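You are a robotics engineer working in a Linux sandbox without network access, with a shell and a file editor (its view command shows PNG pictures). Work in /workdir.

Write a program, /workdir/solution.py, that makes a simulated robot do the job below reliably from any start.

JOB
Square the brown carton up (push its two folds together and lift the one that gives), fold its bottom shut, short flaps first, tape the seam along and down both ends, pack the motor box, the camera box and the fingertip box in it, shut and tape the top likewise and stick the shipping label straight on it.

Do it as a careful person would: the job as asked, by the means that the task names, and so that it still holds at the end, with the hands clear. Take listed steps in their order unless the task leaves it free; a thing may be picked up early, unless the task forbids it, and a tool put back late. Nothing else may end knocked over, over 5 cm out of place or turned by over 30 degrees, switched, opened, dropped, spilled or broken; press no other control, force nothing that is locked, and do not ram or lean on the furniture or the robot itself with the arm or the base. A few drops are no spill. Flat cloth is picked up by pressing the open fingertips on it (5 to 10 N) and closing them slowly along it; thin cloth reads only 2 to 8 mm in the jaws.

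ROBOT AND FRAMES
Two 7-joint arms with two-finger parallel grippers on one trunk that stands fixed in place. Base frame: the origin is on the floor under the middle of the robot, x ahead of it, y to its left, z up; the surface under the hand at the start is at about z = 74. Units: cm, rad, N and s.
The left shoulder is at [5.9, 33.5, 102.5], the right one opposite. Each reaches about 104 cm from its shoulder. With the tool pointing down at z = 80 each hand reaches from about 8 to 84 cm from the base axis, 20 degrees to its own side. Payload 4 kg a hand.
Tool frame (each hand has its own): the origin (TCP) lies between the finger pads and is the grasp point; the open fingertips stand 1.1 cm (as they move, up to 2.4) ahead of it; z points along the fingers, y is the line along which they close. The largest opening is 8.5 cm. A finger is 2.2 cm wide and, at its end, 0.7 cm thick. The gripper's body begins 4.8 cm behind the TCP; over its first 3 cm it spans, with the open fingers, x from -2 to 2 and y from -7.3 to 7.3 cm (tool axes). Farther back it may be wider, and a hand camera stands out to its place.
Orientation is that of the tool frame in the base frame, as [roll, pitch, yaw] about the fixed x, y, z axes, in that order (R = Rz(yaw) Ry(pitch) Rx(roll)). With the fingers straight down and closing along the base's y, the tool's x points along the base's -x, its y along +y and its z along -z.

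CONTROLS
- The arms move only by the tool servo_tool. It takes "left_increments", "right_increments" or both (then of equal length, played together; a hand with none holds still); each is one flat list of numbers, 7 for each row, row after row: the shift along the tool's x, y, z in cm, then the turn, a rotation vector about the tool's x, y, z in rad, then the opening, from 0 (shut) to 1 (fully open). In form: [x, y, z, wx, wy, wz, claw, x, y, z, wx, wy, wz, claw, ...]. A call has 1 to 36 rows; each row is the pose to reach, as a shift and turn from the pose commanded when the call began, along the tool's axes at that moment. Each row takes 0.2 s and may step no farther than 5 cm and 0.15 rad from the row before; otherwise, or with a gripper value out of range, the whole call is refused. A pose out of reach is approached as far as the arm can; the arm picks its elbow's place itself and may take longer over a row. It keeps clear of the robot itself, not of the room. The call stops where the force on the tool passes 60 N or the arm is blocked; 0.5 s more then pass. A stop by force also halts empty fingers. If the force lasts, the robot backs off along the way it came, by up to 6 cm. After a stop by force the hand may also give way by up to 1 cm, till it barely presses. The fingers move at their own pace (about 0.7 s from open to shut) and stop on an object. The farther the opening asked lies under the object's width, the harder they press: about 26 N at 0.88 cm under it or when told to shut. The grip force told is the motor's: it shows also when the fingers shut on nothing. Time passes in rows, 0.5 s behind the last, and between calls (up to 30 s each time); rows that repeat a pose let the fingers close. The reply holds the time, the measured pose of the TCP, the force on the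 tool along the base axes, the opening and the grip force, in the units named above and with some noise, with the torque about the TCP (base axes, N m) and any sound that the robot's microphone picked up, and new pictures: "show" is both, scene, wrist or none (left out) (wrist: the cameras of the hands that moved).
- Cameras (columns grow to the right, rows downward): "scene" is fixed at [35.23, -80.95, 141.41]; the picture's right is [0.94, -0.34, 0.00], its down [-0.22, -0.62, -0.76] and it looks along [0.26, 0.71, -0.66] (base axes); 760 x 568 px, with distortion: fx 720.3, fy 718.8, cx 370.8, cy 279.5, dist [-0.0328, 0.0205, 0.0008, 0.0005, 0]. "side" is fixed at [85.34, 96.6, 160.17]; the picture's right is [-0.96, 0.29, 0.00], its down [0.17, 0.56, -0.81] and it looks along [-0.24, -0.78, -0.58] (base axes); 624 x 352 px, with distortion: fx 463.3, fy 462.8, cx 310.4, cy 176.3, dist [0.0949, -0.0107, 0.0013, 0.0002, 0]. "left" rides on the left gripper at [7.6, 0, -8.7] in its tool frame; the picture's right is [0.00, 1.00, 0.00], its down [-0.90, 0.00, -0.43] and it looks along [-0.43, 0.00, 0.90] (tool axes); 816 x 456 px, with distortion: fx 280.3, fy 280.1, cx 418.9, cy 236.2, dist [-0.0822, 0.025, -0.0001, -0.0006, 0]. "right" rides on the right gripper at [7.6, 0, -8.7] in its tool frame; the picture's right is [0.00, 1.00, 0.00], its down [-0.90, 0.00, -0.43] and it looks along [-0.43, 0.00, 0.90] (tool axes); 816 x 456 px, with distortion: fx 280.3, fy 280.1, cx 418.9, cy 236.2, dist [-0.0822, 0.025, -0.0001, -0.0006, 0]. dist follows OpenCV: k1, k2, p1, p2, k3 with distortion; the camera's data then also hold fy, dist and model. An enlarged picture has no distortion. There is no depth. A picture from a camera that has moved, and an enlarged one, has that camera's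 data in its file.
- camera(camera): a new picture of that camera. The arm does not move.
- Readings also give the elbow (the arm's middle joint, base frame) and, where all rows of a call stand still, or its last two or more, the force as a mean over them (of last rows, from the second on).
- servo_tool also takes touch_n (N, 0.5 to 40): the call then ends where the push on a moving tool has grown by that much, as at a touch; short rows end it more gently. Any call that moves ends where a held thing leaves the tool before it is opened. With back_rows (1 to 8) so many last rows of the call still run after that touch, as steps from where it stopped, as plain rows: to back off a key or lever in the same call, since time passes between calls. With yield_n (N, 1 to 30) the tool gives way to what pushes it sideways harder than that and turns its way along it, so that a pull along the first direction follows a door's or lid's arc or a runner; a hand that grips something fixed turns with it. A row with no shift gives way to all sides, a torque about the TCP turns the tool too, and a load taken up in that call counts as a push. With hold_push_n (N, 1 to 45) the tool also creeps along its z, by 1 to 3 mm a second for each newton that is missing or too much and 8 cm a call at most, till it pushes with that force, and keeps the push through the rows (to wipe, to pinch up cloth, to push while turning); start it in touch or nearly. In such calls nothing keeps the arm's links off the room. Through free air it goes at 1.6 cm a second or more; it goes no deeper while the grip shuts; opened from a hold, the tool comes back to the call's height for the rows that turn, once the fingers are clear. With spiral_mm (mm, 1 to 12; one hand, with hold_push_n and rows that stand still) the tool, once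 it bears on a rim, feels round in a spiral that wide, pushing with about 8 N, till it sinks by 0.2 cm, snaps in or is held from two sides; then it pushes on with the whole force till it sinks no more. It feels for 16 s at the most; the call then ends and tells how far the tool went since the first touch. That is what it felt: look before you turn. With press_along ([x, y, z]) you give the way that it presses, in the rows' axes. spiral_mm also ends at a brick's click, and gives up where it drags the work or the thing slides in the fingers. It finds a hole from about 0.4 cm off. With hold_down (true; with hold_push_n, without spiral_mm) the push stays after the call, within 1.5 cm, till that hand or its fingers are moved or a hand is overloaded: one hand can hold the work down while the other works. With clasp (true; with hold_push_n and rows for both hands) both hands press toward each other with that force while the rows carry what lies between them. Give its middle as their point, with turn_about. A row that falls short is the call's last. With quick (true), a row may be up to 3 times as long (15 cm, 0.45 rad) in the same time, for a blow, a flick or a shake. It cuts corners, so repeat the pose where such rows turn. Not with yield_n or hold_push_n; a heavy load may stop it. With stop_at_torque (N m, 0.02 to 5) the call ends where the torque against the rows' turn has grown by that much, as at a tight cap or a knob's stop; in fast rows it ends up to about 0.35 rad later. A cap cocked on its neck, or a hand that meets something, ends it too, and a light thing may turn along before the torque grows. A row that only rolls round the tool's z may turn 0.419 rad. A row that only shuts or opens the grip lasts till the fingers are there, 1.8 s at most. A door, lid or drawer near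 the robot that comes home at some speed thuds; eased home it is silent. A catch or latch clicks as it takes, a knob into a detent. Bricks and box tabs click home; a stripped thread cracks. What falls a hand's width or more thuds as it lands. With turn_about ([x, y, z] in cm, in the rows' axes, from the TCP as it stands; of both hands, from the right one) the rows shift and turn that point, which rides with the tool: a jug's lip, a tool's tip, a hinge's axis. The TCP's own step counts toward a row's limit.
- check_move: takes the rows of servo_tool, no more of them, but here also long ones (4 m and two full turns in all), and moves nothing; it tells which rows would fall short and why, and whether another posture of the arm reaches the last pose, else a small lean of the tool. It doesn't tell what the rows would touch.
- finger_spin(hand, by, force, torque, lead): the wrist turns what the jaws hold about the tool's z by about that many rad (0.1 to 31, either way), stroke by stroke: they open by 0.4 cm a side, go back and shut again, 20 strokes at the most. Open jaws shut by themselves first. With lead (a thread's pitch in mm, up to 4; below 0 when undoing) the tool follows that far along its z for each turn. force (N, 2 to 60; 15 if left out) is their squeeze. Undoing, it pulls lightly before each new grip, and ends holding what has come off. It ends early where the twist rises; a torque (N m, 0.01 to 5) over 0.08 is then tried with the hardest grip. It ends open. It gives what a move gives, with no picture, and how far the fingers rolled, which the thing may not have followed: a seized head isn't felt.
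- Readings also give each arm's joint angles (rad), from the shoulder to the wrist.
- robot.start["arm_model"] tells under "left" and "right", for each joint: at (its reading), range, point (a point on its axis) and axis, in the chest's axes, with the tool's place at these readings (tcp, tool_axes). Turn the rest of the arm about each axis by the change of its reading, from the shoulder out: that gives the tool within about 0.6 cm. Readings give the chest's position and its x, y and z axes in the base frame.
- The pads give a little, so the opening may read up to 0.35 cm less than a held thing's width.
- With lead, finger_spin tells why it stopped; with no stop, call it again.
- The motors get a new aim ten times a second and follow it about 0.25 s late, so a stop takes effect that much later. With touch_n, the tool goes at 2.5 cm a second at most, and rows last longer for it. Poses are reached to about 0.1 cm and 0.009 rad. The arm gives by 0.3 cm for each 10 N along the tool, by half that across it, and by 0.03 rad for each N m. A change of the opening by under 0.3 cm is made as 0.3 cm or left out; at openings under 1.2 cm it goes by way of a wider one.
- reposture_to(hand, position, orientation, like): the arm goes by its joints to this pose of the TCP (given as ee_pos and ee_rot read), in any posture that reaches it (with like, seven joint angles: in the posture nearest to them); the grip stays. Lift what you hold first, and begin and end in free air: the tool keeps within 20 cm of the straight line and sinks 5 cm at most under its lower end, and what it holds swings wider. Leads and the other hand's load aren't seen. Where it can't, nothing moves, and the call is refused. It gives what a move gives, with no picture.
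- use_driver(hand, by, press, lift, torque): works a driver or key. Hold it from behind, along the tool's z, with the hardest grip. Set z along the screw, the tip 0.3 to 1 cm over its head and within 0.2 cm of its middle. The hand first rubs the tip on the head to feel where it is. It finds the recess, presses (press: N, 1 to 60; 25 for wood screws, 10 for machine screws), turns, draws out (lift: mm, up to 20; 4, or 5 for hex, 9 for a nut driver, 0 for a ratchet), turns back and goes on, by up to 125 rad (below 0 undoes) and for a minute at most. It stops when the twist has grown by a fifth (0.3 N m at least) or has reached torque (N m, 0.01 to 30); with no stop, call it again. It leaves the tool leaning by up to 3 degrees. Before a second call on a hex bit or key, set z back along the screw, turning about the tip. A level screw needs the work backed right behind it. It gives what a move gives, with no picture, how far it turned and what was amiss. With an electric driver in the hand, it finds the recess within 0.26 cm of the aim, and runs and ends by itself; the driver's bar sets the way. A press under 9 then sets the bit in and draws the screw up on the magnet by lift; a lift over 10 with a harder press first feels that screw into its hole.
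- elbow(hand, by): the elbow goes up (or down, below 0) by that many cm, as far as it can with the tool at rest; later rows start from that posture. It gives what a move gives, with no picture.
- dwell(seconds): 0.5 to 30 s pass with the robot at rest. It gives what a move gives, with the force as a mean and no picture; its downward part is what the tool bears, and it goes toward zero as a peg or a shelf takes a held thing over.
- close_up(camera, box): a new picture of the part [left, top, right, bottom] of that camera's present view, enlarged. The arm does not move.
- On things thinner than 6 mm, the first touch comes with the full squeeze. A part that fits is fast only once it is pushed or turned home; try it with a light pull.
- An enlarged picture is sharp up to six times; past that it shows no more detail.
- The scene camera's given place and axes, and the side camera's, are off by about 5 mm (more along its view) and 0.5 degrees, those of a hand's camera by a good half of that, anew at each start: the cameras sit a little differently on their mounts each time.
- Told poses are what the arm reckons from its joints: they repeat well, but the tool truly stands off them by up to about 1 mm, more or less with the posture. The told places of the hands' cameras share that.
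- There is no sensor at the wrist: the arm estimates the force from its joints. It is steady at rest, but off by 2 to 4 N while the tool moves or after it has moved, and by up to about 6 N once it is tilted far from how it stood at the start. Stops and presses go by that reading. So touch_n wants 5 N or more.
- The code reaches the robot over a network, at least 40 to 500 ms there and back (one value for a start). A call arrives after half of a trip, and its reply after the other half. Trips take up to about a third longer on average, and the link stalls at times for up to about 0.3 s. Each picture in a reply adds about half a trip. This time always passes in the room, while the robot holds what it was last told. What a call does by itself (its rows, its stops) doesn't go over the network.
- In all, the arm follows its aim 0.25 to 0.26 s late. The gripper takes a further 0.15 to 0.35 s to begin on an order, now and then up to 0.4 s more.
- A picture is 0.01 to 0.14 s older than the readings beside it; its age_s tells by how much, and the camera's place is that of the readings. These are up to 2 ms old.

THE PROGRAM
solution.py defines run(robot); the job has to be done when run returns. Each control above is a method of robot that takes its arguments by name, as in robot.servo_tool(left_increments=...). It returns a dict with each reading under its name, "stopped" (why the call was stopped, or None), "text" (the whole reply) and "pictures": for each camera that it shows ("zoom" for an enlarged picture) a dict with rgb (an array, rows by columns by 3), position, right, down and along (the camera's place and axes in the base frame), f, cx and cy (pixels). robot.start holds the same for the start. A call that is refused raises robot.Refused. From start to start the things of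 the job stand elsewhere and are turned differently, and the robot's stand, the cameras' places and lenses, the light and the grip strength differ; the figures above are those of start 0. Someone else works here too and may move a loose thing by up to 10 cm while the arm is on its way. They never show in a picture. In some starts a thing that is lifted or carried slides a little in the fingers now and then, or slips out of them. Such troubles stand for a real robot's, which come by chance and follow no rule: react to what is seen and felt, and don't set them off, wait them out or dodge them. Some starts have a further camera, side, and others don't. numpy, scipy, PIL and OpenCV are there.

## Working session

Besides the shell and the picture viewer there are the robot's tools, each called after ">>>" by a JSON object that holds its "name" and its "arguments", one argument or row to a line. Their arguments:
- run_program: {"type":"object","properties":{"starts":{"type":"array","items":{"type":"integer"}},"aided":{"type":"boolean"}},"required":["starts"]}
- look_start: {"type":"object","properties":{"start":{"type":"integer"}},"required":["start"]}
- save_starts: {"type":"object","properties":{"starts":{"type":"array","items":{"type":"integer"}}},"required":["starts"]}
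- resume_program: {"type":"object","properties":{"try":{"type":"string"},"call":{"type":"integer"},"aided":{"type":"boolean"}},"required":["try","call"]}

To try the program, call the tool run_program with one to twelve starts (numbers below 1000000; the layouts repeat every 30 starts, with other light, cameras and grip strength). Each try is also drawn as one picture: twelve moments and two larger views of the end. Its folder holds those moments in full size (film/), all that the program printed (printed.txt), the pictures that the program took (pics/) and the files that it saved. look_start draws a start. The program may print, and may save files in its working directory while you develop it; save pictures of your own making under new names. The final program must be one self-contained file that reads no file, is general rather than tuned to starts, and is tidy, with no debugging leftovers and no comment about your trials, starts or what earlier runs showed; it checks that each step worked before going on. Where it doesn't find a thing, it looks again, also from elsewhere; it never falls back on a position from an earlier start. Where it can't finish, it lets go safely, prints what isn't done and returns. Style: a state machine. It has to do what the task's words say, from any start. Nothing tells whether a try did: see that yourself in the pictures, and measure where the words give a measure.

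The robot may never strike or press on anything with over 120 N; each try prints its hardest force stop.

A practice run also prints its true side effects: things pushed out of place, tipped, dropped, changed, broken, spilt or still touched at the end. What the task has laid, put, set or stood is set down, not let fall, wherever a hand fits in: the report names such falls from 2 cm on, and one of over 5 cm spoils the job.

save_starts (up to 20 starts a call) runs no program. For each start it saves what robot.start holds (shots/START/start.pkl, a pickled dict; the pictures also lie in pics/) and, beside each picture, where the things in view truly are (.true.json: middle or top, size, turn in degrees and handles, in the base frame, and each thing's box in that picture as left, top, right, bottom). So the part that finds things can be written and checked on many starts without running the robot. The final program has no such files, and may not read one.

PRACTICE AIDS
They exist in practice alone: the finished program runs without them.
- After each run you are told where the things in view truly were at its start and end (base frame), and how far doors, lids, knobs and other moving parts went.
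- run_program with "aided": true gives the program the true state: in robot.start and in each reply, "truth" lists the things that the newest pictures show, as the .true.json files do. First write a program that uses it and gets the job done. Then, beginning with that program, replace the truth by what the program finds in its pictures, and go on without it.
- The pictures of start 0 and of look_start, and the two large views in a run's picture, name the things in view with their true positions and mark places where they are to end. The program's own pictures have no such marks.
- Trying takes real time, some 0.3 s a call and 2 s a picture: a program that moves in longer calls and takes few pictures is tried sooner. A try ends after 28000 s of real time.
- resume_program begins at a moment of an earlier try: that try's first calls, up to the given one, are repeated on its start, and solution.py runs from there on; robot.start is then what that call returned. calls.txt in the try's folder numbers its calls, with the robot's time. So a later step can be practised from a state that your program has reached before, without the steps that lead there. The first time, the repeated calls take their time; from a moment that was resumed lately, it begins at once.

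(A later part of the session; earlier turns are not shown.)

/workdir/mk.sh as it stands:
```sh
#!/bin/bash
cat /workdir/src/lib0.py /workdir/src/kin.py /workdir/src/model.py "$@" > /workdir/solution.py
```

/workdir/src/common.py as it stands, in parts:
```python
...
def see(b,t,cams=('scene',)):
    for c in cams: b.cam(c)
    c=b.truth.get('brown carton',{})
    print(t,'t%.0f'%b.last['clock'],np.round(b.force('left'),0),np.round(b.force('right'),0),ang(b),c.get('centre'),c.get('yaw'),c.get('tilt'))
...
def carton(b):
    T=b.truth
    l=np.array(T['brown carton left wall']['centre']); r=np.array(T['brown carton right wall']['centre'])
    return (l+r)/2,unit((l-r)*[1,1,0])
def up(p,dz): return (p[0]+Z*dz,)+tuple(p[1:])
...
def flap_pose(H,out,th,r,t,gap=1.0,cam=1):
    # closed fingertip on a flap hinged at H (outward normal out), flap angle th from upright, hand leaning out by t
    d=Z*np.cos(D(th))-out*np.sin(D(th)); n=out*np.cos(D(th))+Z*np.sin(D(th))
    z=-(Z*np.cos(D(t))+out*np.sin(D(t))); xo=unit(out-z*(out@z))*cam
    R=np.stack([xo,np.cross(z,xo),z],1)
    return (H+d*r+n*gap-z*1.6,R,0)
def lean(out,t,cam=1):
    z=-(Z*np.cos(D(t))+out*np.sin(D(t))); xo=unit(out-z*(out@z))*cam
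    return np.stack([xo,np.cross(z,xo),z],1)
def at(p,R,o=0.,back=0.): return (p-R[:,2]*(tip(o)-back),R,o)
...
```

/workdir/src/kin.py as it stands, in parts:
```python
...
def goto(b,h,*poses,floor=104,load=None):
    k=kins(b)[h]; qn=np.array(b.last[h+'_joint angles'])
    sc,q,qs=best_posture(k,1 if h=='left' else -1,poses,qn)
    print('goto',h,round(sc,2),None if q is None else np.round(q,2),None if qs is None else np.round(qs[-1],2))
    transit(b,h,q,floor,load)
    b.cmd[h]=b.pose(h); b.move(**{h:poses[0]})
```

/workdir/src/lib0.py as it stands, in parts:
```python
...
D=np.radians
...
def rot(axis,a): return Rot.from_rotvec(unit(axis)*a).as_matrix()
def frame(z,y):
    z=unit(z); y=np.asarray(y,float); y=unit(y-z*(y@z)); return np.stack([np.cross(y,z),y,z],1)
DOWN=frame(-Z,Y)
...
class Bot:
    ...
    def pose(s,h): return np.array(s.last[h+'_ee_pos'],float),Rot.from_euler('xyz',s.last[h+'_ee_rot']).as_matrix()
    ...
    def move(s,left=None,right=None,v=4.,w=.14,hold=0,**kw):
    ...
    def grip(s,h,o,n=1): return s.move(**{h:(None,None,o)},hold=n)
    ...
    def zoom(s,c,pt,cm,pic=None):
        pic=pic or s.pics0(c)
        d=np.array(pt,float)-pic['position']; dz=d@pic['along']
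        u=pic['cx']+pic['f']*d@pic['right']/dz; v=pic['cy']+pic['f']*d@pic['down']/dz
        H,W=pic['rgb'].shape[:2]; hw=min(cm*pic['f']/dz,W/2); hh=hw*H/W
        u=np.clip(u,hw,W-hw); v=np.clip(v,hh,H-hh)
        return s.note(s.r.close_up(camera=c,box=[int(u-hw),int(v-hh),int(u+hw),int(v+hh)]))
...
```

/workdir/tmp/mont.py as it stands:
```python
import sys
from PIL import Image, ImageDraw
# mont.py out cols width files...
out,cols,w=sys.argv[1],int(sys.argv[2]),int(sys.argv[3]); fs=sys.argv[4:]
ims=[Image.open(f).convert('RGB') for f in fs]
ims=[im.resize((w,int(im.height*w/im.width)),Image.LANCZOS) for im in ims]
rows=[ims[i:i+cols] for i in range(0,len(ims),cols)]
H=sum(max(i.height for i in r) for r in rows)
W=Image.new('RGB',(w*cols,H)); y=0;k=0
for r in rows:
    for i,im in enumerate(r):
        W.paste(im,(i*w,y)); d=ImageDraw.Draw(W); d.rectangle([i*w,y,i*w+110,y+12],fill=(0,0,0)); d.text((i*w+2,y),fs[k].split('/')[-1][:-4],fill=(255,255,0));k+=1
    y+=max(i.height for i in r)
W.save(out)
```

>>> {"name": "resume_program", "arguments": {
  "try": "029_start17",
  "call": 227,
  "aided": true
}}

```text
start 17: the program crashed; ended at 648 s after 86 calls; force stops 0; side effects: camera box was let fall 3 cm into its place; picture: runs/033_start17/film.png
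truly, at the start (base frame, cm): brown carton middle [47.5, -15.9, 74.2], turned -90.0 degrees; motor box middle [34.8, 15.4, 76.0], turned -173.0 degrees; brown carton inside top [43.0, -15.9, 83.4], turned -90.0 degrees; camera box middle [37.1, 24.5, 75.7], turned 124.0 degrees; fingertip box middle [47.4, 11.3, 75.5], turned -44.0 degrees; shipping label middle [59.0, 8.0, 81.5], turned -90.0 degrees; label feeder middle [61.6, 8.0, 77.7], turned -90.0 degrees; masking tape middle [58.5, 27.0, 75.2], turned -90.0 degrees; brown carton back wall middle [47.5, -34.1, 75.2], turned to 178.0 degrees (shut 90.0, open 0.0); brown carton right wall middle [47.5, -36.0, 74.5], turned to 2.0 degrees (shut 90.0, open 0.0); brown carton back bottom flap middle [37.8, -34.1, 75.2], turned to 0.0 degrees (shut 90.0, open 0.0); brown carton back top flap middle [57.2, -34.1, 75.2], turned to 0.0 degrees (shut 90.0, open 0.0); brown carton left wall middle [47.5, -14.0, 74.9], turned to 2.0 degrees (shut 90.0, open 0.0); brown carton right bottom flap middle [38.2, -36.0, 74.5], turned to -0.0 degrees (shut 90.0, open 0.0); brown carton right top flap middle [56.8, -36.0, 74.5], turned to -0.0 degrees (shut 90.0, open 0.0); brown carton left bottom flap middle [38.2, -14.0, 74.9], turned to 0.0 degrees (shut 90.0, open 0.0)
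truly, at the end (base frame, cm): brown carton middle [56.1, -18.1, 79.2], turned -90.0 degrees; motor box middle [51.4, -14.5, 76.7], turned -179.0 degrees; brown carton inside top [46.8, -18.1, 74.8], turned -90.0 degrees; camera box middle [42.8, -15.1, 76.5], turned -176.0 degrees; fingertip box middle [42.4, 19.1, 75.5], turned -45.0 degrees; shipping label middle [59.2, 10.0, 81.6], turned -109.0 degrees; brown carton left top flap middle [46.8, -7.3, 88.5], turned to 1.0 degrees (shut 90.0, open 0.0); brown carton front top flap middle [56.2, -18.1, 88.9], turned to -1.2 degrees (shut 90.0, open 0.0); brown carton back top flap middle [39.3, -18.6, 88.6], turned to 21.8 degrees (shut 90.0, open 0.0); brown carton left wall middle [46.8, -7.2, 79.2], turned to 88.5 degrees (shut 90.0, open 0.0); brown carton right top flap middle [46.8, -29.6, 88.5], turned to 0.0 degrees (shut 90.0, open 0.0); brown carton left bottom flap middle [46.9, -11.8, 74.6], turned to 90.0 degrees (shut 90.0, open 0.0); brown carton back wall middle [37.5, -18.6, 79.2], turned to 91.5 degrees (shut 90.0, open 0.0); brown carton front bottom flap middle [51.5, -18.1, 74.2], turned to 90.1 degrees (shut 90.0, open 0.0); brown carton right wall middle [46.8, -29.6, 79.2], turned to 88.5 degrees (shut 90.0, open 0.0); brown carton back bottom flap middle [42.2, -18.6, 74.2], turned to 90.2 degrees (shut 90.0, open 0.0)
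truly, parts that move: brown carton back wall turns from 90 (shut) to 0 (open) degrees: 178 at the start, 91.5 to 178 on the way, 91.5 at the end; brown carton right wall turns from 90 (shut) to 0 (open) degrees: 2 at the start, 2 to 88.5 on the way, 88.5 at the end; brown carton back bottom flap turns from 90 (shut) to 0 (open) degrees: 0 at the start, 0 to 90.4 on the way, 90.2 at the end; brown carton back top flap turns from 90 (shut) to 0 (open) degrees: 0 at the start, 0 to 58.3 on the way, 21.8 at the end; brown carton left wall turns from 90 (shut) to 0 (open) degrees: 2 at the start, 2 to 88.5 on the way, 88.5 at the end; brown carton right bottom flap turns from 90 (shut) to 0 (open) degrees: -0 at the start, -0 to 96.2 on the way, 90.9 at the end; brown carton right top flap turns from 90 (shut) to 0 (open) degrees: -0 at the start, -0 to -0 on the way, 0 at the end; brown carton left bottom flap turns from 90 (shut) to 0 (open) degrees: 0 at the start, 0 to 96.8 on the way, 90 at the end
.2] -92.0 90
4.52
over t589 [-1.  2. -2.] [-0.  3.  1.] Bbf:90 Btf:1 fbf:90 ftf:-1 lbf:93 ltf:1 lw:88 rbf:92 rtf:0 rw:88 [58.1, -18.7, 79.2] -92.0 90
set t592 [-1.  0. -0.] [-0.  3.  1.] Bbf:90 Btf:1 fbf:90 ftf:-1 lbf:90 ltf:1 lw:88 rbf:92 rtf:0 rw:88 [58.1, -18.7, 79.2] -92.0 90
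up t596 [-0.  0.  0.] [0. 3. 1.] Bbf:90 Btf:1 fbf:90 ftf:-1 lbf:90 ltf:1 lw:88 rbf:92 rtf:0 rw:88 [58.1, -18.7, 79.2] -92.0 90
{'name': 'motor box', 'centre': [52.0, -14.8, 76.7], 'size': [8.0, 4.5, 4.0], 'yaw': -179.0, 'tilt': 0, 'foot_top_z': [74.7, 78.7]}
goto left 1.14 [-0.8   0.39 -1.39  1.91  0.42  1.19  0.23] [ 0.67  1.03 -0.51  1.17  0.51  1.06 -1.22]
camera box t615 [-1. -1. -3.] [1. 3. 1.] Bbf:90 Btf:1 fbf:90 ftf:-1 lbf:90 ltf:1 lw:88 rbf:92 rtf:0 rw:88 [58.1, -18.7, 79.2] -92.0 90
5.0
over t619 [ 1.  3. 36.] [1. 3. 1.] Bbf:90 Btf:55 fbf:90 ftf:-4 lbf:90 ltf:1 lw:88 rbf:91 rtf:0 rw:88 [56.0, -18.2, 84.7] -90.0 108
set t621 [ 8.  4. 41.] [0. 3. 1.] Bbf:90 Btf:58 fbf:90 ftf:-10 lbf:90 ltf:1 lw:88 rbf:91 rtf:0 rw:88 [56.3, -18.3, 84.2] -90.0 106
!! short left 3.84 0.037 
!! short left 4.31 0.04 
up t626 [-1.  1. -0.] [-0.  3.  2.] Bbf:90 Btf:22 fbf:90 ftf:-1 lbf:90 ltf:1 lw:88 rbf:91 rtf:0 rw:88 [56.1, -18.1, 79.2] -90.0 90
{'name': 'camera box', 'centre': [42.8, -15.1, 76.5], 'size': [6.5, 5.0, 3.5], 'yaw': -176.0, 'tilt': 0, 'foot_top_z': [74.7, 78.2]}
goto left -99 [ 0.38  0.43 -0.15  1.51  0.07  1.21 -2.91] None
fingertip box t643 [-1. -0. -0.] [1. 4. 1.] Bbf:90 Btf:22 fbf:90 ftf:-1 lbf:90 ltf:1 lw:88 rbf:91 rtf:0 rw:88 [56.1, -18.1, 79.2] -90.0 90
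0.0
!! short left 24.43 0.296 
over t646 [0. 1. 0.] [1. 3. 1.] Bbf:90 Btf:22 fbf:90 ftf:-1 lbf:90 ltf:1 lw:88 rbf:91 rtf:0 rw:88 [56.1, -18.1, 79.2] -90.0 90
!! short left 16.36 0.194 
Traceback (most recent call last):
  File "solution.py", line 292, in run
    b.move(left=(q,Rp),v=.5,hold=2); see(b,'set',())
    ~~~~~~^^^^^^^^^^^^^^^^^^^^^^^^^
  File "solution.py", line 57, in move
    r=s.note(s.r.servo_tool(**args,**kw))
             ~~~~~~~~~~~~~~^^^^^^^^^^^^^
Refused: row 1 steps farther than a row can; nothing moved
```

```bash
cd /workdir; head -c 3600 runs/033_start17/printed.txt; ls runs/033_start17/pics | grep png | tail -22 | tr '\n' ' '
```

```text
s t447 [-0. -4. 13.] [ 1.  0. -3.] Bbf:90 Btf:-0 fbf:90 lbf:97 ltf:0 lw:88 rbf:96 rw:88 [35.2, -18.2, 88.2] -86.0 90
goto right 2.31 [-1.29  0.31 -0.27  1.9   2.23 -0.86 -1.34] [-1.33  0.9  -0.35  2.09  1.48 -0.48 -0.22]
refused it found no way there; nothing moved
gun t474 [-0. -1.  0.] [ 0.  2. -2.] Bbf:90 Btf:0 fbf:90 lbf:97 ltf:0 lw:88 rbf:96 rtf:-0 rw:88 [35.3, -18.2, 88.2] -85.0 90
gun d [ 0.2  0.1 -0.1] h [-9.1 -1.6  0.3]
gun down t476 [-0. -1.  0.] [ 0. -1. -0.] Bbf:90 Btf:0 fbf:90 lbf:97 ltf:0 lw:88 rbf:96 rtf:-0 rw:88 [35.3, -18.2, 88.2] -85.0 90
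free t481 [-0. -1. -0.] [-0. -0.  2.] Bbf:90 Btf:0 fbf:90 lbf:97 ltf:0 lw:88 rbf:96 rtf:-0 rw:88 [35.3, -18.2, 88.2] -85.0 90
{'name': 'red tape gun', 'centre': [50.9, -59.4, 76.9], 'size': [30.7, 12.5, 5.8], 'yaw': 10.0, 'tilt': 0, 'foot_top_z': [74.0, 79.8], 'handles': [[42.0, -62.8, 76.9]]}
goto left -99 [-0.44  0.8  -1.36  2.48 -0.2  -0.8  -1.17] None
goto right 2.48 [-1.4   0.74 -0.9   2.01 -0.79  1.03  0.18] [-0.6   1.07 -0.28  1.43 -0.48  1.5  -1.29]
!! short left 8.22 0.005 
!! short right 6.99 0.004 
clasp t514 [ 2. 14. 10.] [ 2. -9. 10.] Bbf:90 Btf:0 fbf:90 ftf:-1 lbf:97 ltf:0 lw:88 rbf:96 rtf:-0 rw:88 [35.6, -18.2, 88.2] -85.0 90
full t519 [ 1. 10.  1.] [ 2. -9.  1.] Bbf:90 Btf:1 fbf:90 ftf:-1 lbf:95 ltf:0 lw:88 rbf:94 rtf:-0 rw:88 [45.4, -17.7, 93.1] -90.0 178
down t521 [ 1. 11.  7.] [ 2. -8.  6.] Bbf:90 Btf:1 fbf:90 ftf:-1 lbf:95 ltf:0 lw:88 rbf:94 rtf:-0 rw:88 [45.9, -17.8, 92.7] -90.0 180
STOP: stopped in row 3 (right hand): the held thing left the tool; the commanded pose is now the
rel t525 [ 2. -3. -2.] [1. 3. 1.] Bbf:90 Btf:1 fbf:90 ftf:-1 lbf:95 ltf:0 lw:88 rbf:94 rtf:-0 rw:88 [45.7, -17.7, 92.7] -89.0 180
(array([ 45.7 , -18.  ,  83.45]), array([-0.0178543,  0.9998406, -0.       ]))
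goto left 0.65 [ 0.04  0.58 -0.45  2.45 -2.57  0.97  1.17] [-0.05  1.17 -0.5   1.49 -0.78  0.94 -1.5 ]
goto right 2.2 [-1.27  0.74 -0.65  2.09 -0.96  1.03  0.44] [-0.5   1.15 -0.13  1.34 -0.57  1.54 -1.21]
clasp t548 [ 2. 11.  2.] [-1. -8.  5.] Bbf:90 Btf:1 fbf:90 ftf:-1 lbf:95 ltf:0 lw:88 rbf:94 rtf:-0 rw:88 [45.9, -17.7, 92.7] -90.0 180
full t554 [ 0.  9. 12.] [ 0. -8.  1.] Bbf:90 Btf:1 fbf:90 ftf:-1 lbf:94 ltf:0 lw:88 rbf:92 rtf:-0 rw:88 [57.6, -17.7, 80.4] -90.0 92
down t556 [-2.  9. 22.] [ 1. -8.  7.] Bbf:90 Btf:1 fbf:90 ftf:-1 lbf:93 ltf:0 lw:88 rbf:92 rtf:-0 rw:88 [57.8, -17.6, 79.4] -89.0 90
rel t559 [ 0. -1. -0.] [0. 4. 1.] Bbf:90 Btf:1 fbf:90 ftf:-1 lbf:93 ltf:-0 lw:88 rbf:92 rtf:0 rw:88 [57.6, -17.7, 79.2] -89.0 90
(array([ 48.3 , -18.05,  79.2 ]), array([-0.00896825,  0.99995978,  0.        ]))
goto left 0.43 [ 0.73  0.13  0.21  1.89 -0.03  1.12  2.51] [ 0.65  1.14 -0.44  0.86  0.43  1.21  2.13]
motor box t585 [-1.  0. -3.] [-1.  3.  1.] Bbf:90 Btf:1 fbf:90 ftf:-1 lbf:93 ltf:1 lw:88 rbf:92 rtf:0 rw:88 [58.1, -18.7, 79.2] -92.0 90
4.52
over t589 [-1.  2. -2.] [-0.  3.  1.] Bbf:90 Btf:1 fbf:90 ftf:-1 lbf:93 ltf:1 lw:88 rbf:92 rtf:0 rw:88 [58.1, -18.7, 79.2] -92.0 90
set t592 [-1.  0. -0.] [-0.  3.  1.] Bbf:90 Btf:1 fbf:90 ftf:-1 lbf:90 ltf:1 lw:88 rbf:92 rtf:0 rw:88 [58.1, -18.7, 79.2] -92.0 90
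up t596 [-0.  0.  0.] [0. 3. 1.] Bbf:90 Btf:1 fbf:90 ftf:-1 lbf:90 ltf:1 lw:88 rbf:92 rtf:0 rw:88 [58.1, -18.7, 79.2] -92.0 90
{'name': 'motor box', 'centre': [52.0, -14.8, 76.7], 'size': [8.0, 4.5, 4.0], 'yaw': -179.0, 'tilt': 0, 'foot_top_z': [74.7, 78.7]}
goto left 1.14 [-0.8   0.39 -1.39  1.91  0.42  1.19  0.23] [ 0.67  1.03 -0.51  1.17  0.51  1.06 -1.22]
camera box t615 [-1. -1. -3.] [1. 3. 1.] Bbf:90 Btf:1 fbf:90 ftf:-1 lbf:90 ltf:1 lw:88 rbf:92 rtf:0 rw:88 [58.1, -18.7, 79.2] 275_zoom.png 276_scene.png 277_side.png 287_scene.png 291_scene.png 292_side.png 303_scene.png 305_side.png 310_scene.png 311_side.png 318_scene.png 320_side.png 324_scene.png 325_side.png 338_side.png 342_left.png 350_side.png 355_left.png 363_side.png 
```

View /workdir/runs/033_start17/film.png

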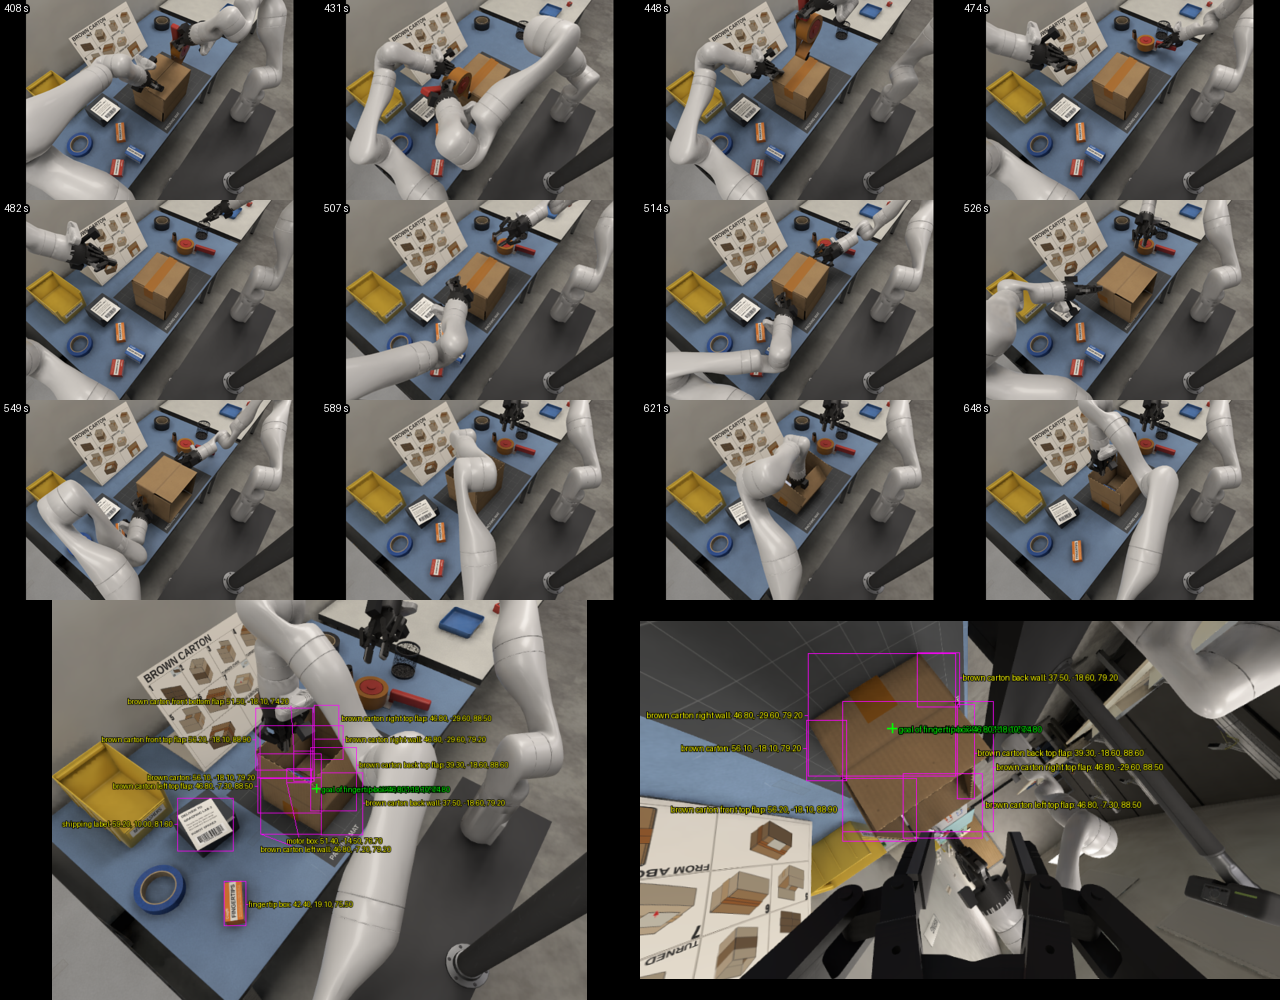

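```bash
cd /workdir
cat > src/e15.py <<'EOF'
def run(robot):
    b=Bot(robot)
    al=np.array([-.43,0,.9]); 
    R0=frame(Y,X)  # tool z = +y
    Rc=R0@rot(Y,D(25.5))
    if Rc[2,0]<0: R0=frame(Y,-X); Rc=R0@rot(Y,D(25.5))
    goto(b,'right',(np.array([52,-30,104.]),Rc))
    for k,(yaw,o) in enumerate(((0,0),(90,0),(90,1))):
        R=rot(Z,D(yaw))@DOWN
        goto(b,'left',(np.array([52,15,100.]),R,o)); b.grip('left',o,3)
        r=b.zoom('right',[52,15,113],42)
        p,R=b.pose('left'); pic=r['pictures']['zoom']; im=pic['rgb'][:,:,::-1].copy(); im=cv2.resize(im,None,fx=2,fy=2,interpolation=cv2.INTER_CUBIC)
        e=R[:,0] if yaw==0 else R[:,1]
        def pr(a,z):
            d=p+e*a+R[:,2]*z-pic['position']; dz=d@pic['along']; return (int(2*(pic['cx']+pic['f']*d@pic['right']/dz)),int(2*(pic['cy']+pic['f']*d@pic['down']/dz)))
        for a in range(-12,13,2):
            for z in range(-36,5,2): cv2.circle(im,pr(a,z),2 if a%4 or z%4 else 3,(0,255,0) if a and z else (0,0,255),-1)
        for z in range(-36,5,4): cv2.putText(im,str(z),pr(13,z),0,.5,(0,255,255),1)
        for a in range(-12,13,4): cv2.putText(im,str(a),pr(a,5.5),0,.5,(0,255,255),1)
        u=pr(0,-14)[0]; cv2.imwrite(f'hand{k}.png',im[:,max(0,u-300):u+300])
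EOF
./mk.sh src/common.py src/e15.py
```

```text
(no output)
```

>>> {"name": "run_program", "arguments": {
  "starts": [17]
}}

```text
start 17: the program ran to its end; ended at 38 s after 26 calls; force stops 0; side effects: none; picture: runs/034_start17/film.png
truly, at the start (base frame, cm): brown carton middle [47.5, -15.9, 74.2], turned -90.0 degrees; motor box middle [34.8, 15.4, 76.0], turned -173.0 degrees; brown carton inside top [43.0, -15.9, 83.4], turned -90.0 degrees; camera box middle [37.1, 24.5, 75.7], turned 124.0 degrees; fingertip box middle [47.4, 11.3, 75.5], turned -44.0 degrees; shipping label middle [59.0, 8.0, 81.5], turned -90.0 degrees; label feeder middle [61.6, 8.0, 77.7], turned -90.0 degrees; masking tape middle [58.5, 27.0, 75.2], turned -90.0 degrees; brown carton back wall middle [47.5, -34.1, 75.2], turned to 178.0 degrees (shut 90.0, open 0.0); brown carton right wall middle [47.5, -36.0, 74.5], turned to 2.0 degrees (shut 90.0, open 0.0); brown carton back bottom flap middle [37.8, -34.1, 75.2], turned to 0.0 degrees (shut 90.0, open 0.0); brown carton back top flap middle [57.2, -34.1, 75.2], turned to 0.0 degrees (shut 90.0, open 0.0); brown carton left wall middle [47.5, -14.0, 74.9], turned to 2.0 degrees (shut 90.0, open 0.0); brown carton right bottom flap middle [38.2, -36.0, 74.5], turned to -0.0 degrees (shut 90.0, open 0.0); brown carton right top flap middle [56.8, -36.0, 74.5], turned to -0.0 degrees (shut 90.0, open 0.0); brown carton left bottom flap middle [38.2, -14.0, 74.9], turned to 0.0 degrees (shut 90.0, open 0.0)
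truly, at the end (base frame, cm): brown carton middle [47.5, -15.9, 74.2], turned -90.0 degrees; motor box middle [34.8, 15.4, 76.0], turned -173.0 degrees; brown carton inside top [43.0, -15.9, 83.4], turned -90.0 degrees; camera box middle [37.1, 24.5, 75.7], turned 124.0 degrees; fingertip box middle [47.4, 11.3, 75.5], turned -44.0 degrees; shipping label middle [59.0, 8.0, 81.5], turned -90.0 degrees; label feeder middle [61.6, 8.0, 77.7], turned -90.0 degrees; masking tape middle [58.5, 27.0, 75.2], turned -90.0 degrees; brown carton back wall middle [47.5, -34.1, 75.2], turned to 178.0 degrees (shut 90.0, open 0.0); brown carton back top flap middle [57.2, -34.1, 75.2], turned to 0.0 degrees (shut 90.0, open 0.0); brown carton right wall middle [47.5, -36.0, 74.5], turned to 2.0 degrees (shut 90.0, open 0.0); brown carton right top flap middle [56.8, -36.0, 74.5], turned to -0.0 degrees (shut 90.0, open 0.0); brown carton back bottom flap middle [37.8, -34.1, 75.2], turned to 0.0 degrees (shut 90.0, open 0.0); brown carton right bottom flap middle [38.2, -36.0, 74.5], turned to -0.0 degrees (shut 90.0, open 0.0); brown carton front top flap middle [57.2, -15.9, 74.2], turned to 0.0 degrees (shut 90.0, open 0.0); brown carton left wall middle [47.5, -14.0, 74.9], turned to 2.0 degrees (shut 90.0, open 0.0)
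truly, parts that move: brown carton back wall turns from 90 (shut) to 0 (open) degrees: 178 at the start, 178 to 178 on the way, 178 at the end; brown carton right wall turns from 90 (shut) to 0 (open) degrees: 2 at the start, 2 to 2 on the way, 2 at the end; brown carton back bottom flap turns from 90 (shut) to 0 (open) degrees: 0 at the start, 0 to 0 on the way, 0 at the end; brown carton back top flap turns from 90 (shut) to 0 (open) degrees: 0 at the start, 0 to 0 on the way, 0 at the end; brown carton left wall turns from 90 (shut) to 0 (open) degrees: 2 at the start, 2 to 2 on the way, 2 at the end; brown carton right bottom flap turns from 90 (shut) to 0 (open) degrees: -0 at the start, -0 to -0 on the way, -0 at the end; brown carton right top flap turns from 90 (shut) to 0 (open) degrees: -0 at the start, -0 to -0 on the way, -0 at the end; brown carton left bottom flap turns from 90 (shut) to 0 (open) degrees: 0 at the start, 0 to 0 on the way, 0 at the end
goto right 1.7 [-1.03  1.51 -1.05  1.5   2.44 -1.46 -0.93] [-1.01  1.48 -1.    1.5   2.39 -1.49 -0.89]
refused it found no way there; nothing moved
refused it found no way there; nothing moved
refused it found no way there; nothing moved
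refused it found no way there; nothing moved
goto left 2.8 [-0.06  0.59 -0.76  1.36  0.4   1.34  2.44] [-0.08  0.6  -0.8   1.36  0.43  1.35  2.42]
goto left 2.75 [-0.05  0.58 -0.73  1.36  0.38  1.34  0.89] [-0.04  0.58 -0.72  1.37  0.38  1.34  0.89]
goto left 2.8 [-0.03  0.57 -0.69  1.37  0.36  1.33  0.91] [-0.03  0.57 -0.68  1.37  0.36  1.33  0.91]
```

```bash
cd /workdir; ls runs/034_start17; python3 tmp/mont.py tmp/m.png 3 600 runs/034_start17/hand?.png
```

```text
calls.txt
film
film.png
hand0.png
hand1.png
hand2.png
pics
printed.txt
solution.py
```

View /workdir/tmp/m.png

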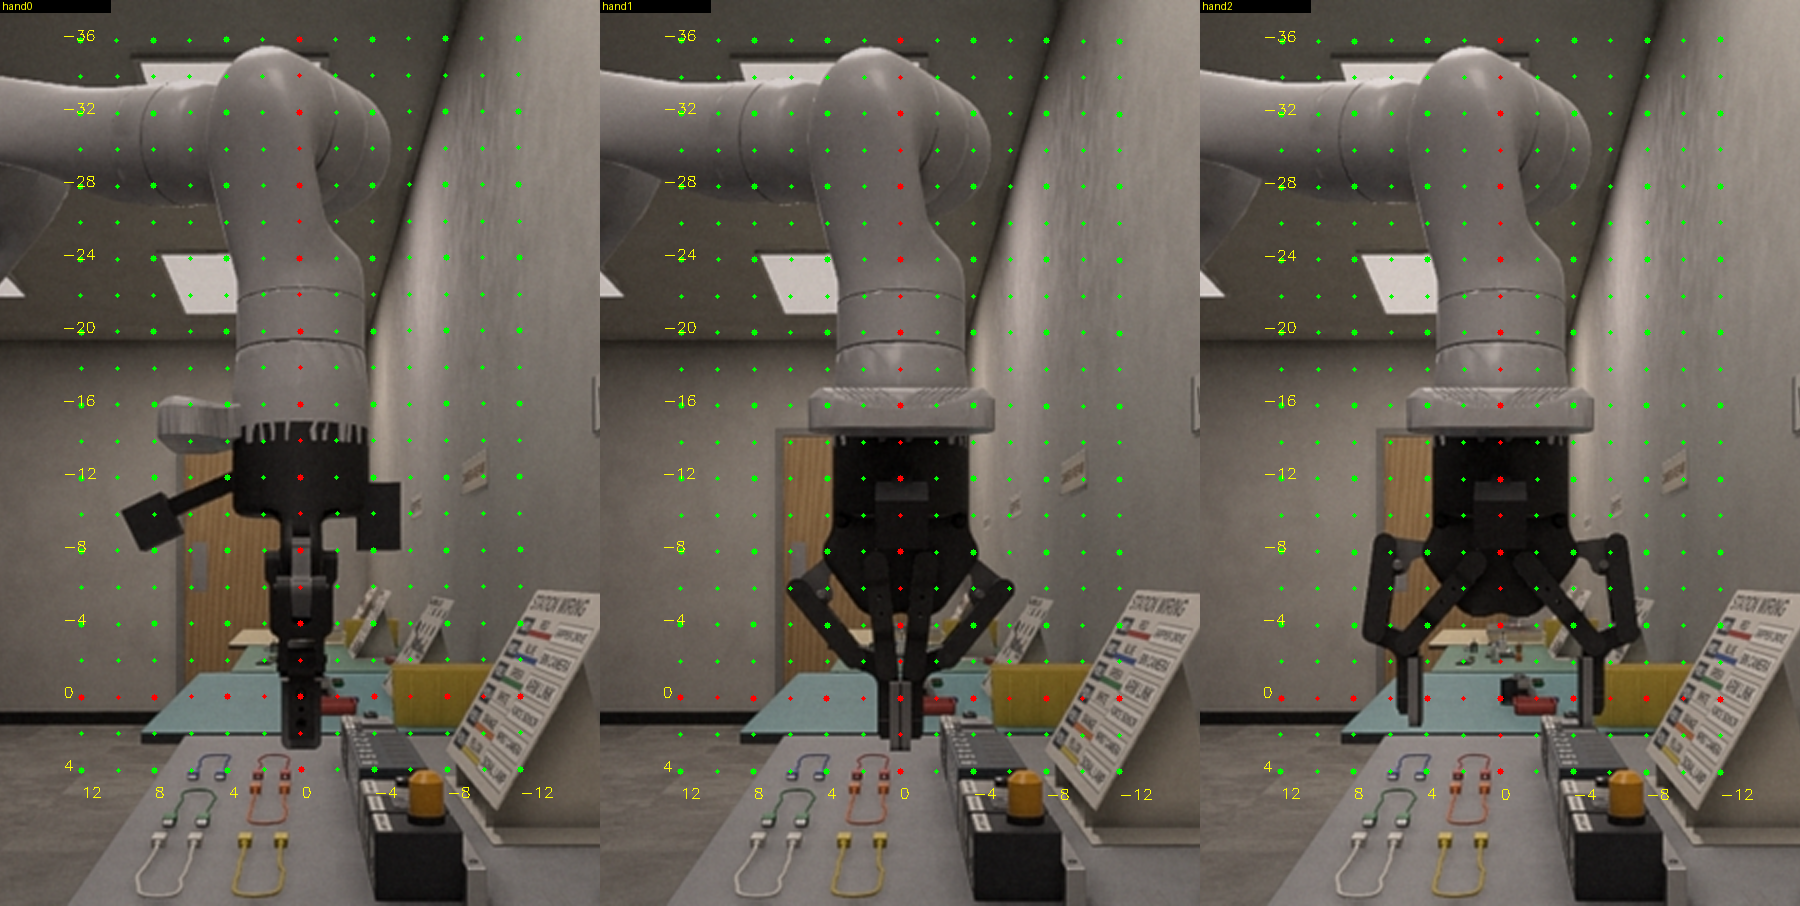

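```bash
cd /workdir
python3 tmp/mont.py tmp/m.png 3 640 shots/{2,6,8,11,19,22,23,27,29}/pics/000_left.png shots/{1,9,22}/pics/000_right.png
```

```text
(no output)
```

View /workdir/tmp/m.png

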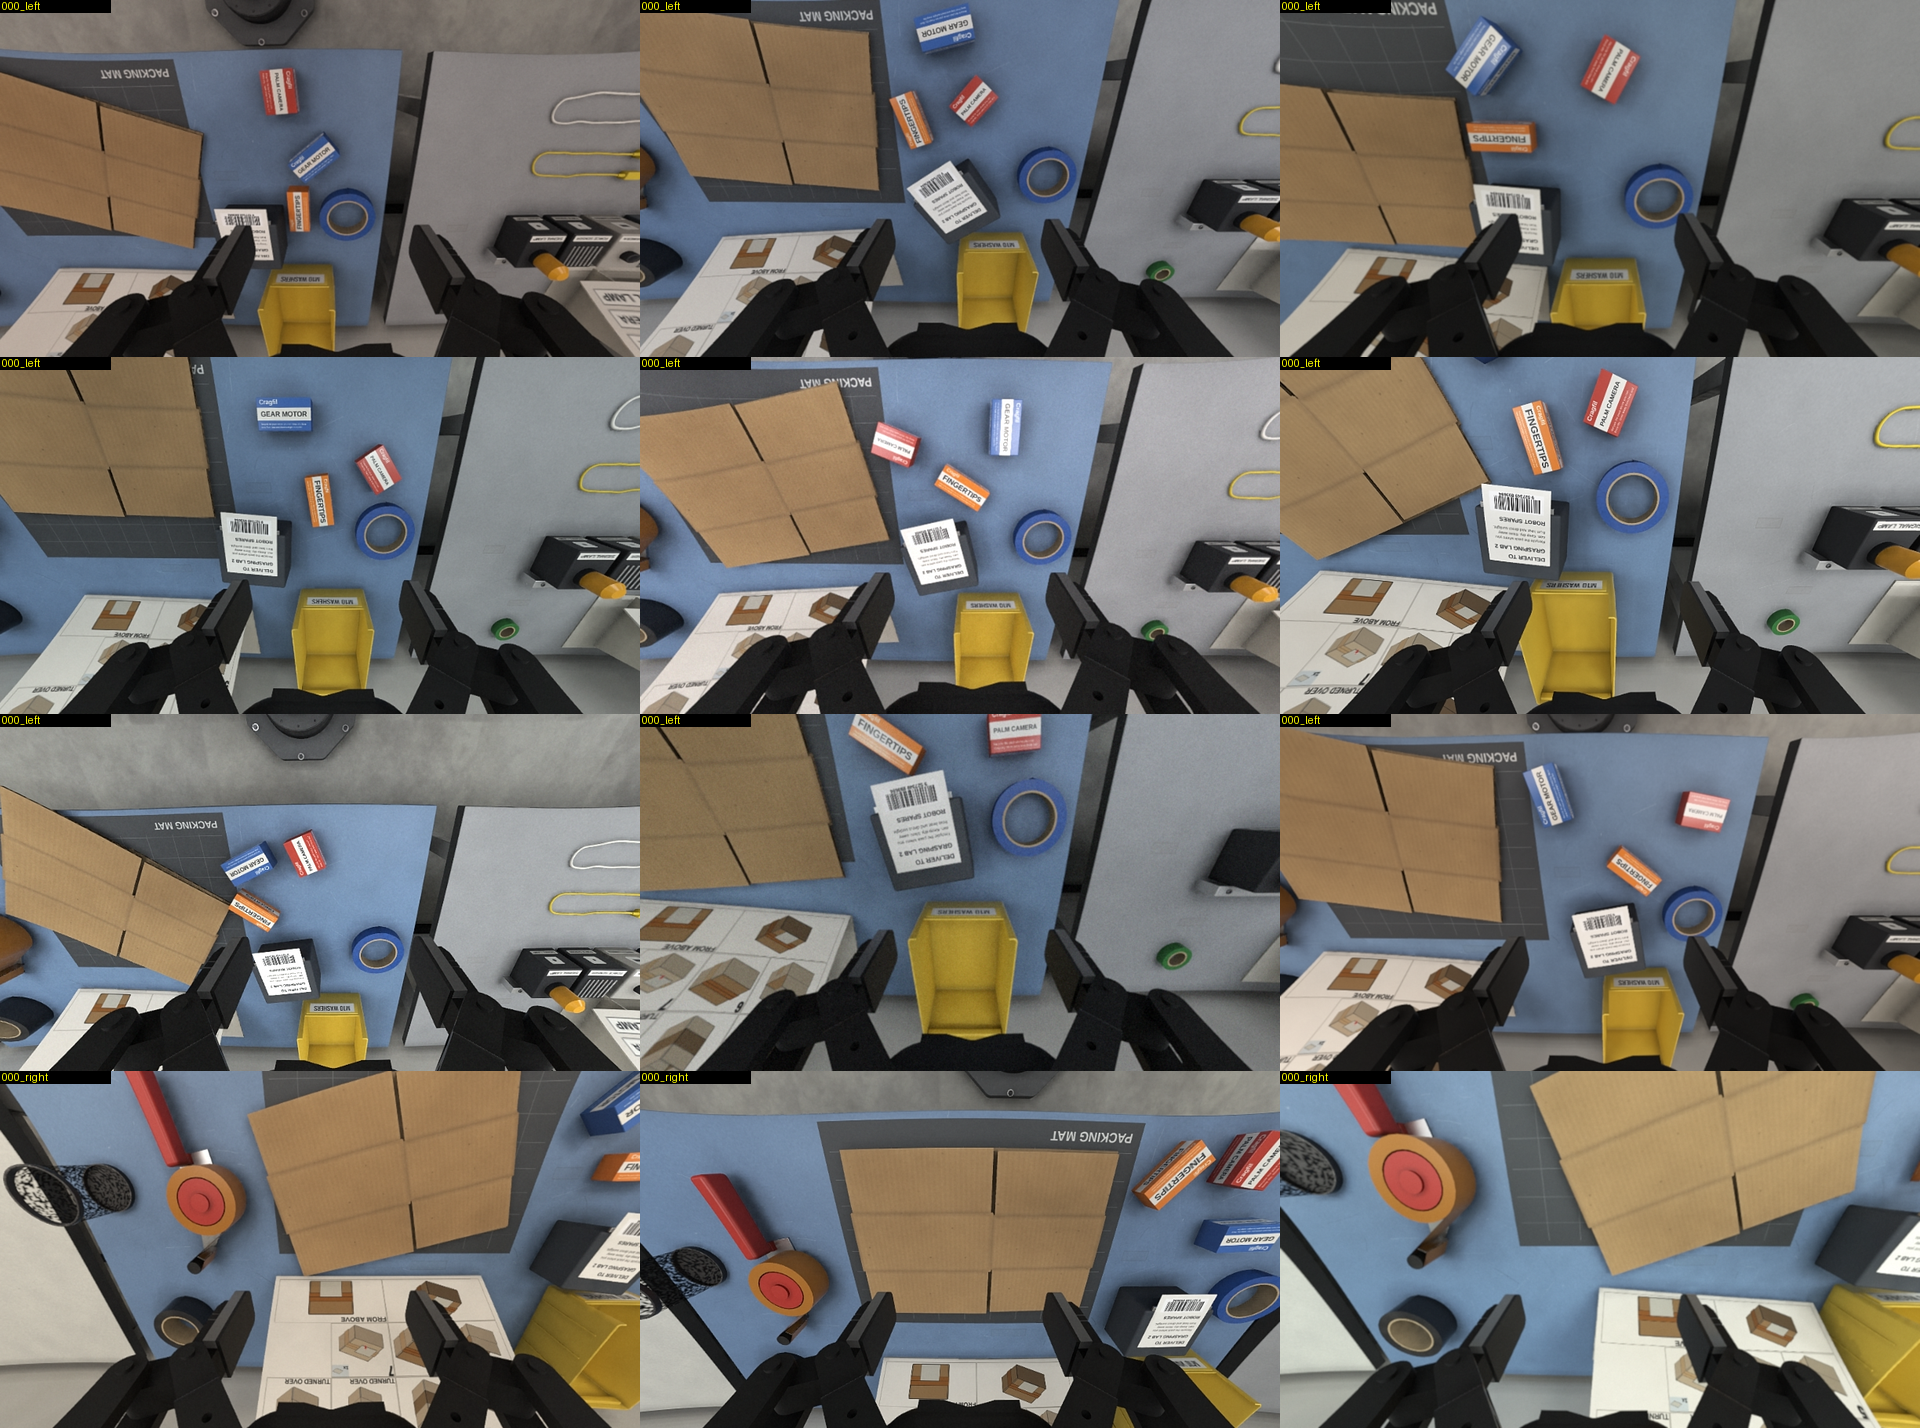

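```bash
cd /workdir; awk '$2>590 && $2<600' runs/033_start17/calls.txt; cat > src/e16.py <<'EOF'
def run(robot):
    b=Bot(robot); see(b,'s',('scene','side'))
    C,u=carton(b); v=np.cross(u,Z)
    T=C+Z*5.3
    S=lambda s,th:flap_pose(T+u*s*11,u*s,th,6.5,np.interp(th,[0,90,140],[45,20,15]),gap=1.3)
    b.move(left=(b.cmd['left'][0]+Z*4+Y*20,))
    for h,s in (('left',1),('right',-1)):
        goto(b,h,up(S(s,-20),12),S(s,-20),S(s,115),floor=96)
    b.move(left=S(1,-20),right=S(-1,-20))
    b.move(left=[S(1,t) for t in range(0,121,12)],right=[S(-1,t) for t in range(0,121,12)],v=1.5,hold=2); see(b,'short')
    b.move(left=[S(1,90),S(1,50),up(S(1,50),12)],right=[S(-1,90),S(-1,50),up(S(-1,50),12)],v=2); see(b,'rel')
    T=C+Z*5.1
    RL=rot(v,-D(15))@lean(-v,30); RR=rot(v,D(12))@lean(v,0)
    def Lf(s,th,y=0):
        out=-v*s; d=Z*np.cos(D(th))-out*np.sin(D(th)); n=out*np.cos(D(th))+Z*np.sin(D(th))
        return at(T+u*y+out*9.2+d*np.interp(th,[0,90],[7.8,5.5])+n*1.4,RL if s>0 else RR,0,1.0)
    H=lambda x,z:at(C+Z*(4.6+z)+v*x,frame(-Z,u),1.)
    goto(b,'left',up(Lf(1,-20,6),10),Lf(1,-20,6),Lf(1,90,6),floor=96)
    goto(b,'right',H(2.3,13),H(4,0),floor=96)
    b.move(left=Lf(1,-20,6),right=H(2.3,4.5)); b.move(right=[H(2.3,2),H(4.3,1.2),H(4.3,.6)],v=1,hold=2); see(b,'straddle',('scene','side'))
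    b.zoom('scene',T,18)
    for ts in ([0,10],[20],[30],[40,50,60],[70,80,90],[95]):
        r=b.move(left=[Lf(1,t,6) for t in ts],v=1.5,hold=2); see(b,ts[-1])
        if ts[-1]==60: b.zoom('scene',T,18)
        if r['stopped']: return
    for i in range(2):
        if not b.move(right=[H(3,2),H(2.5,13)],v=2)['stopped']: break
    see(b,'out')
    b.move(right=[up(Lf(-1,-20,-5),9),Lf(-1,-20,-5)],v=3); see(b,'behind')
    for ts in ([0,10],[20,30],[40,50,60],[70,80,90],[95]):
        r=b.move(right=[Lf(-1,t,-5) for t in ts],v=1.5,hold=2); see(b,ts[-1])
        if r['stopped']: return
    b.zoom('scene',T,18)
    b.move(left=[Lf(1,70,6),Lf(1,30,6),up(Lf(1,30,6),6)],right=[Lf(-1,70,-5),Lf(-1,30,-5),up(Lf(-1,30,-5),6)],v=2); see(b,'rel',('scene','side'))
EOF
./mk.sh src/common.py src/e16.py
```

```text
287 591.8 s servo_tool
288 593.6 s servo_tool
289 596.4 s servo_tool
290 596.7 s camera
```

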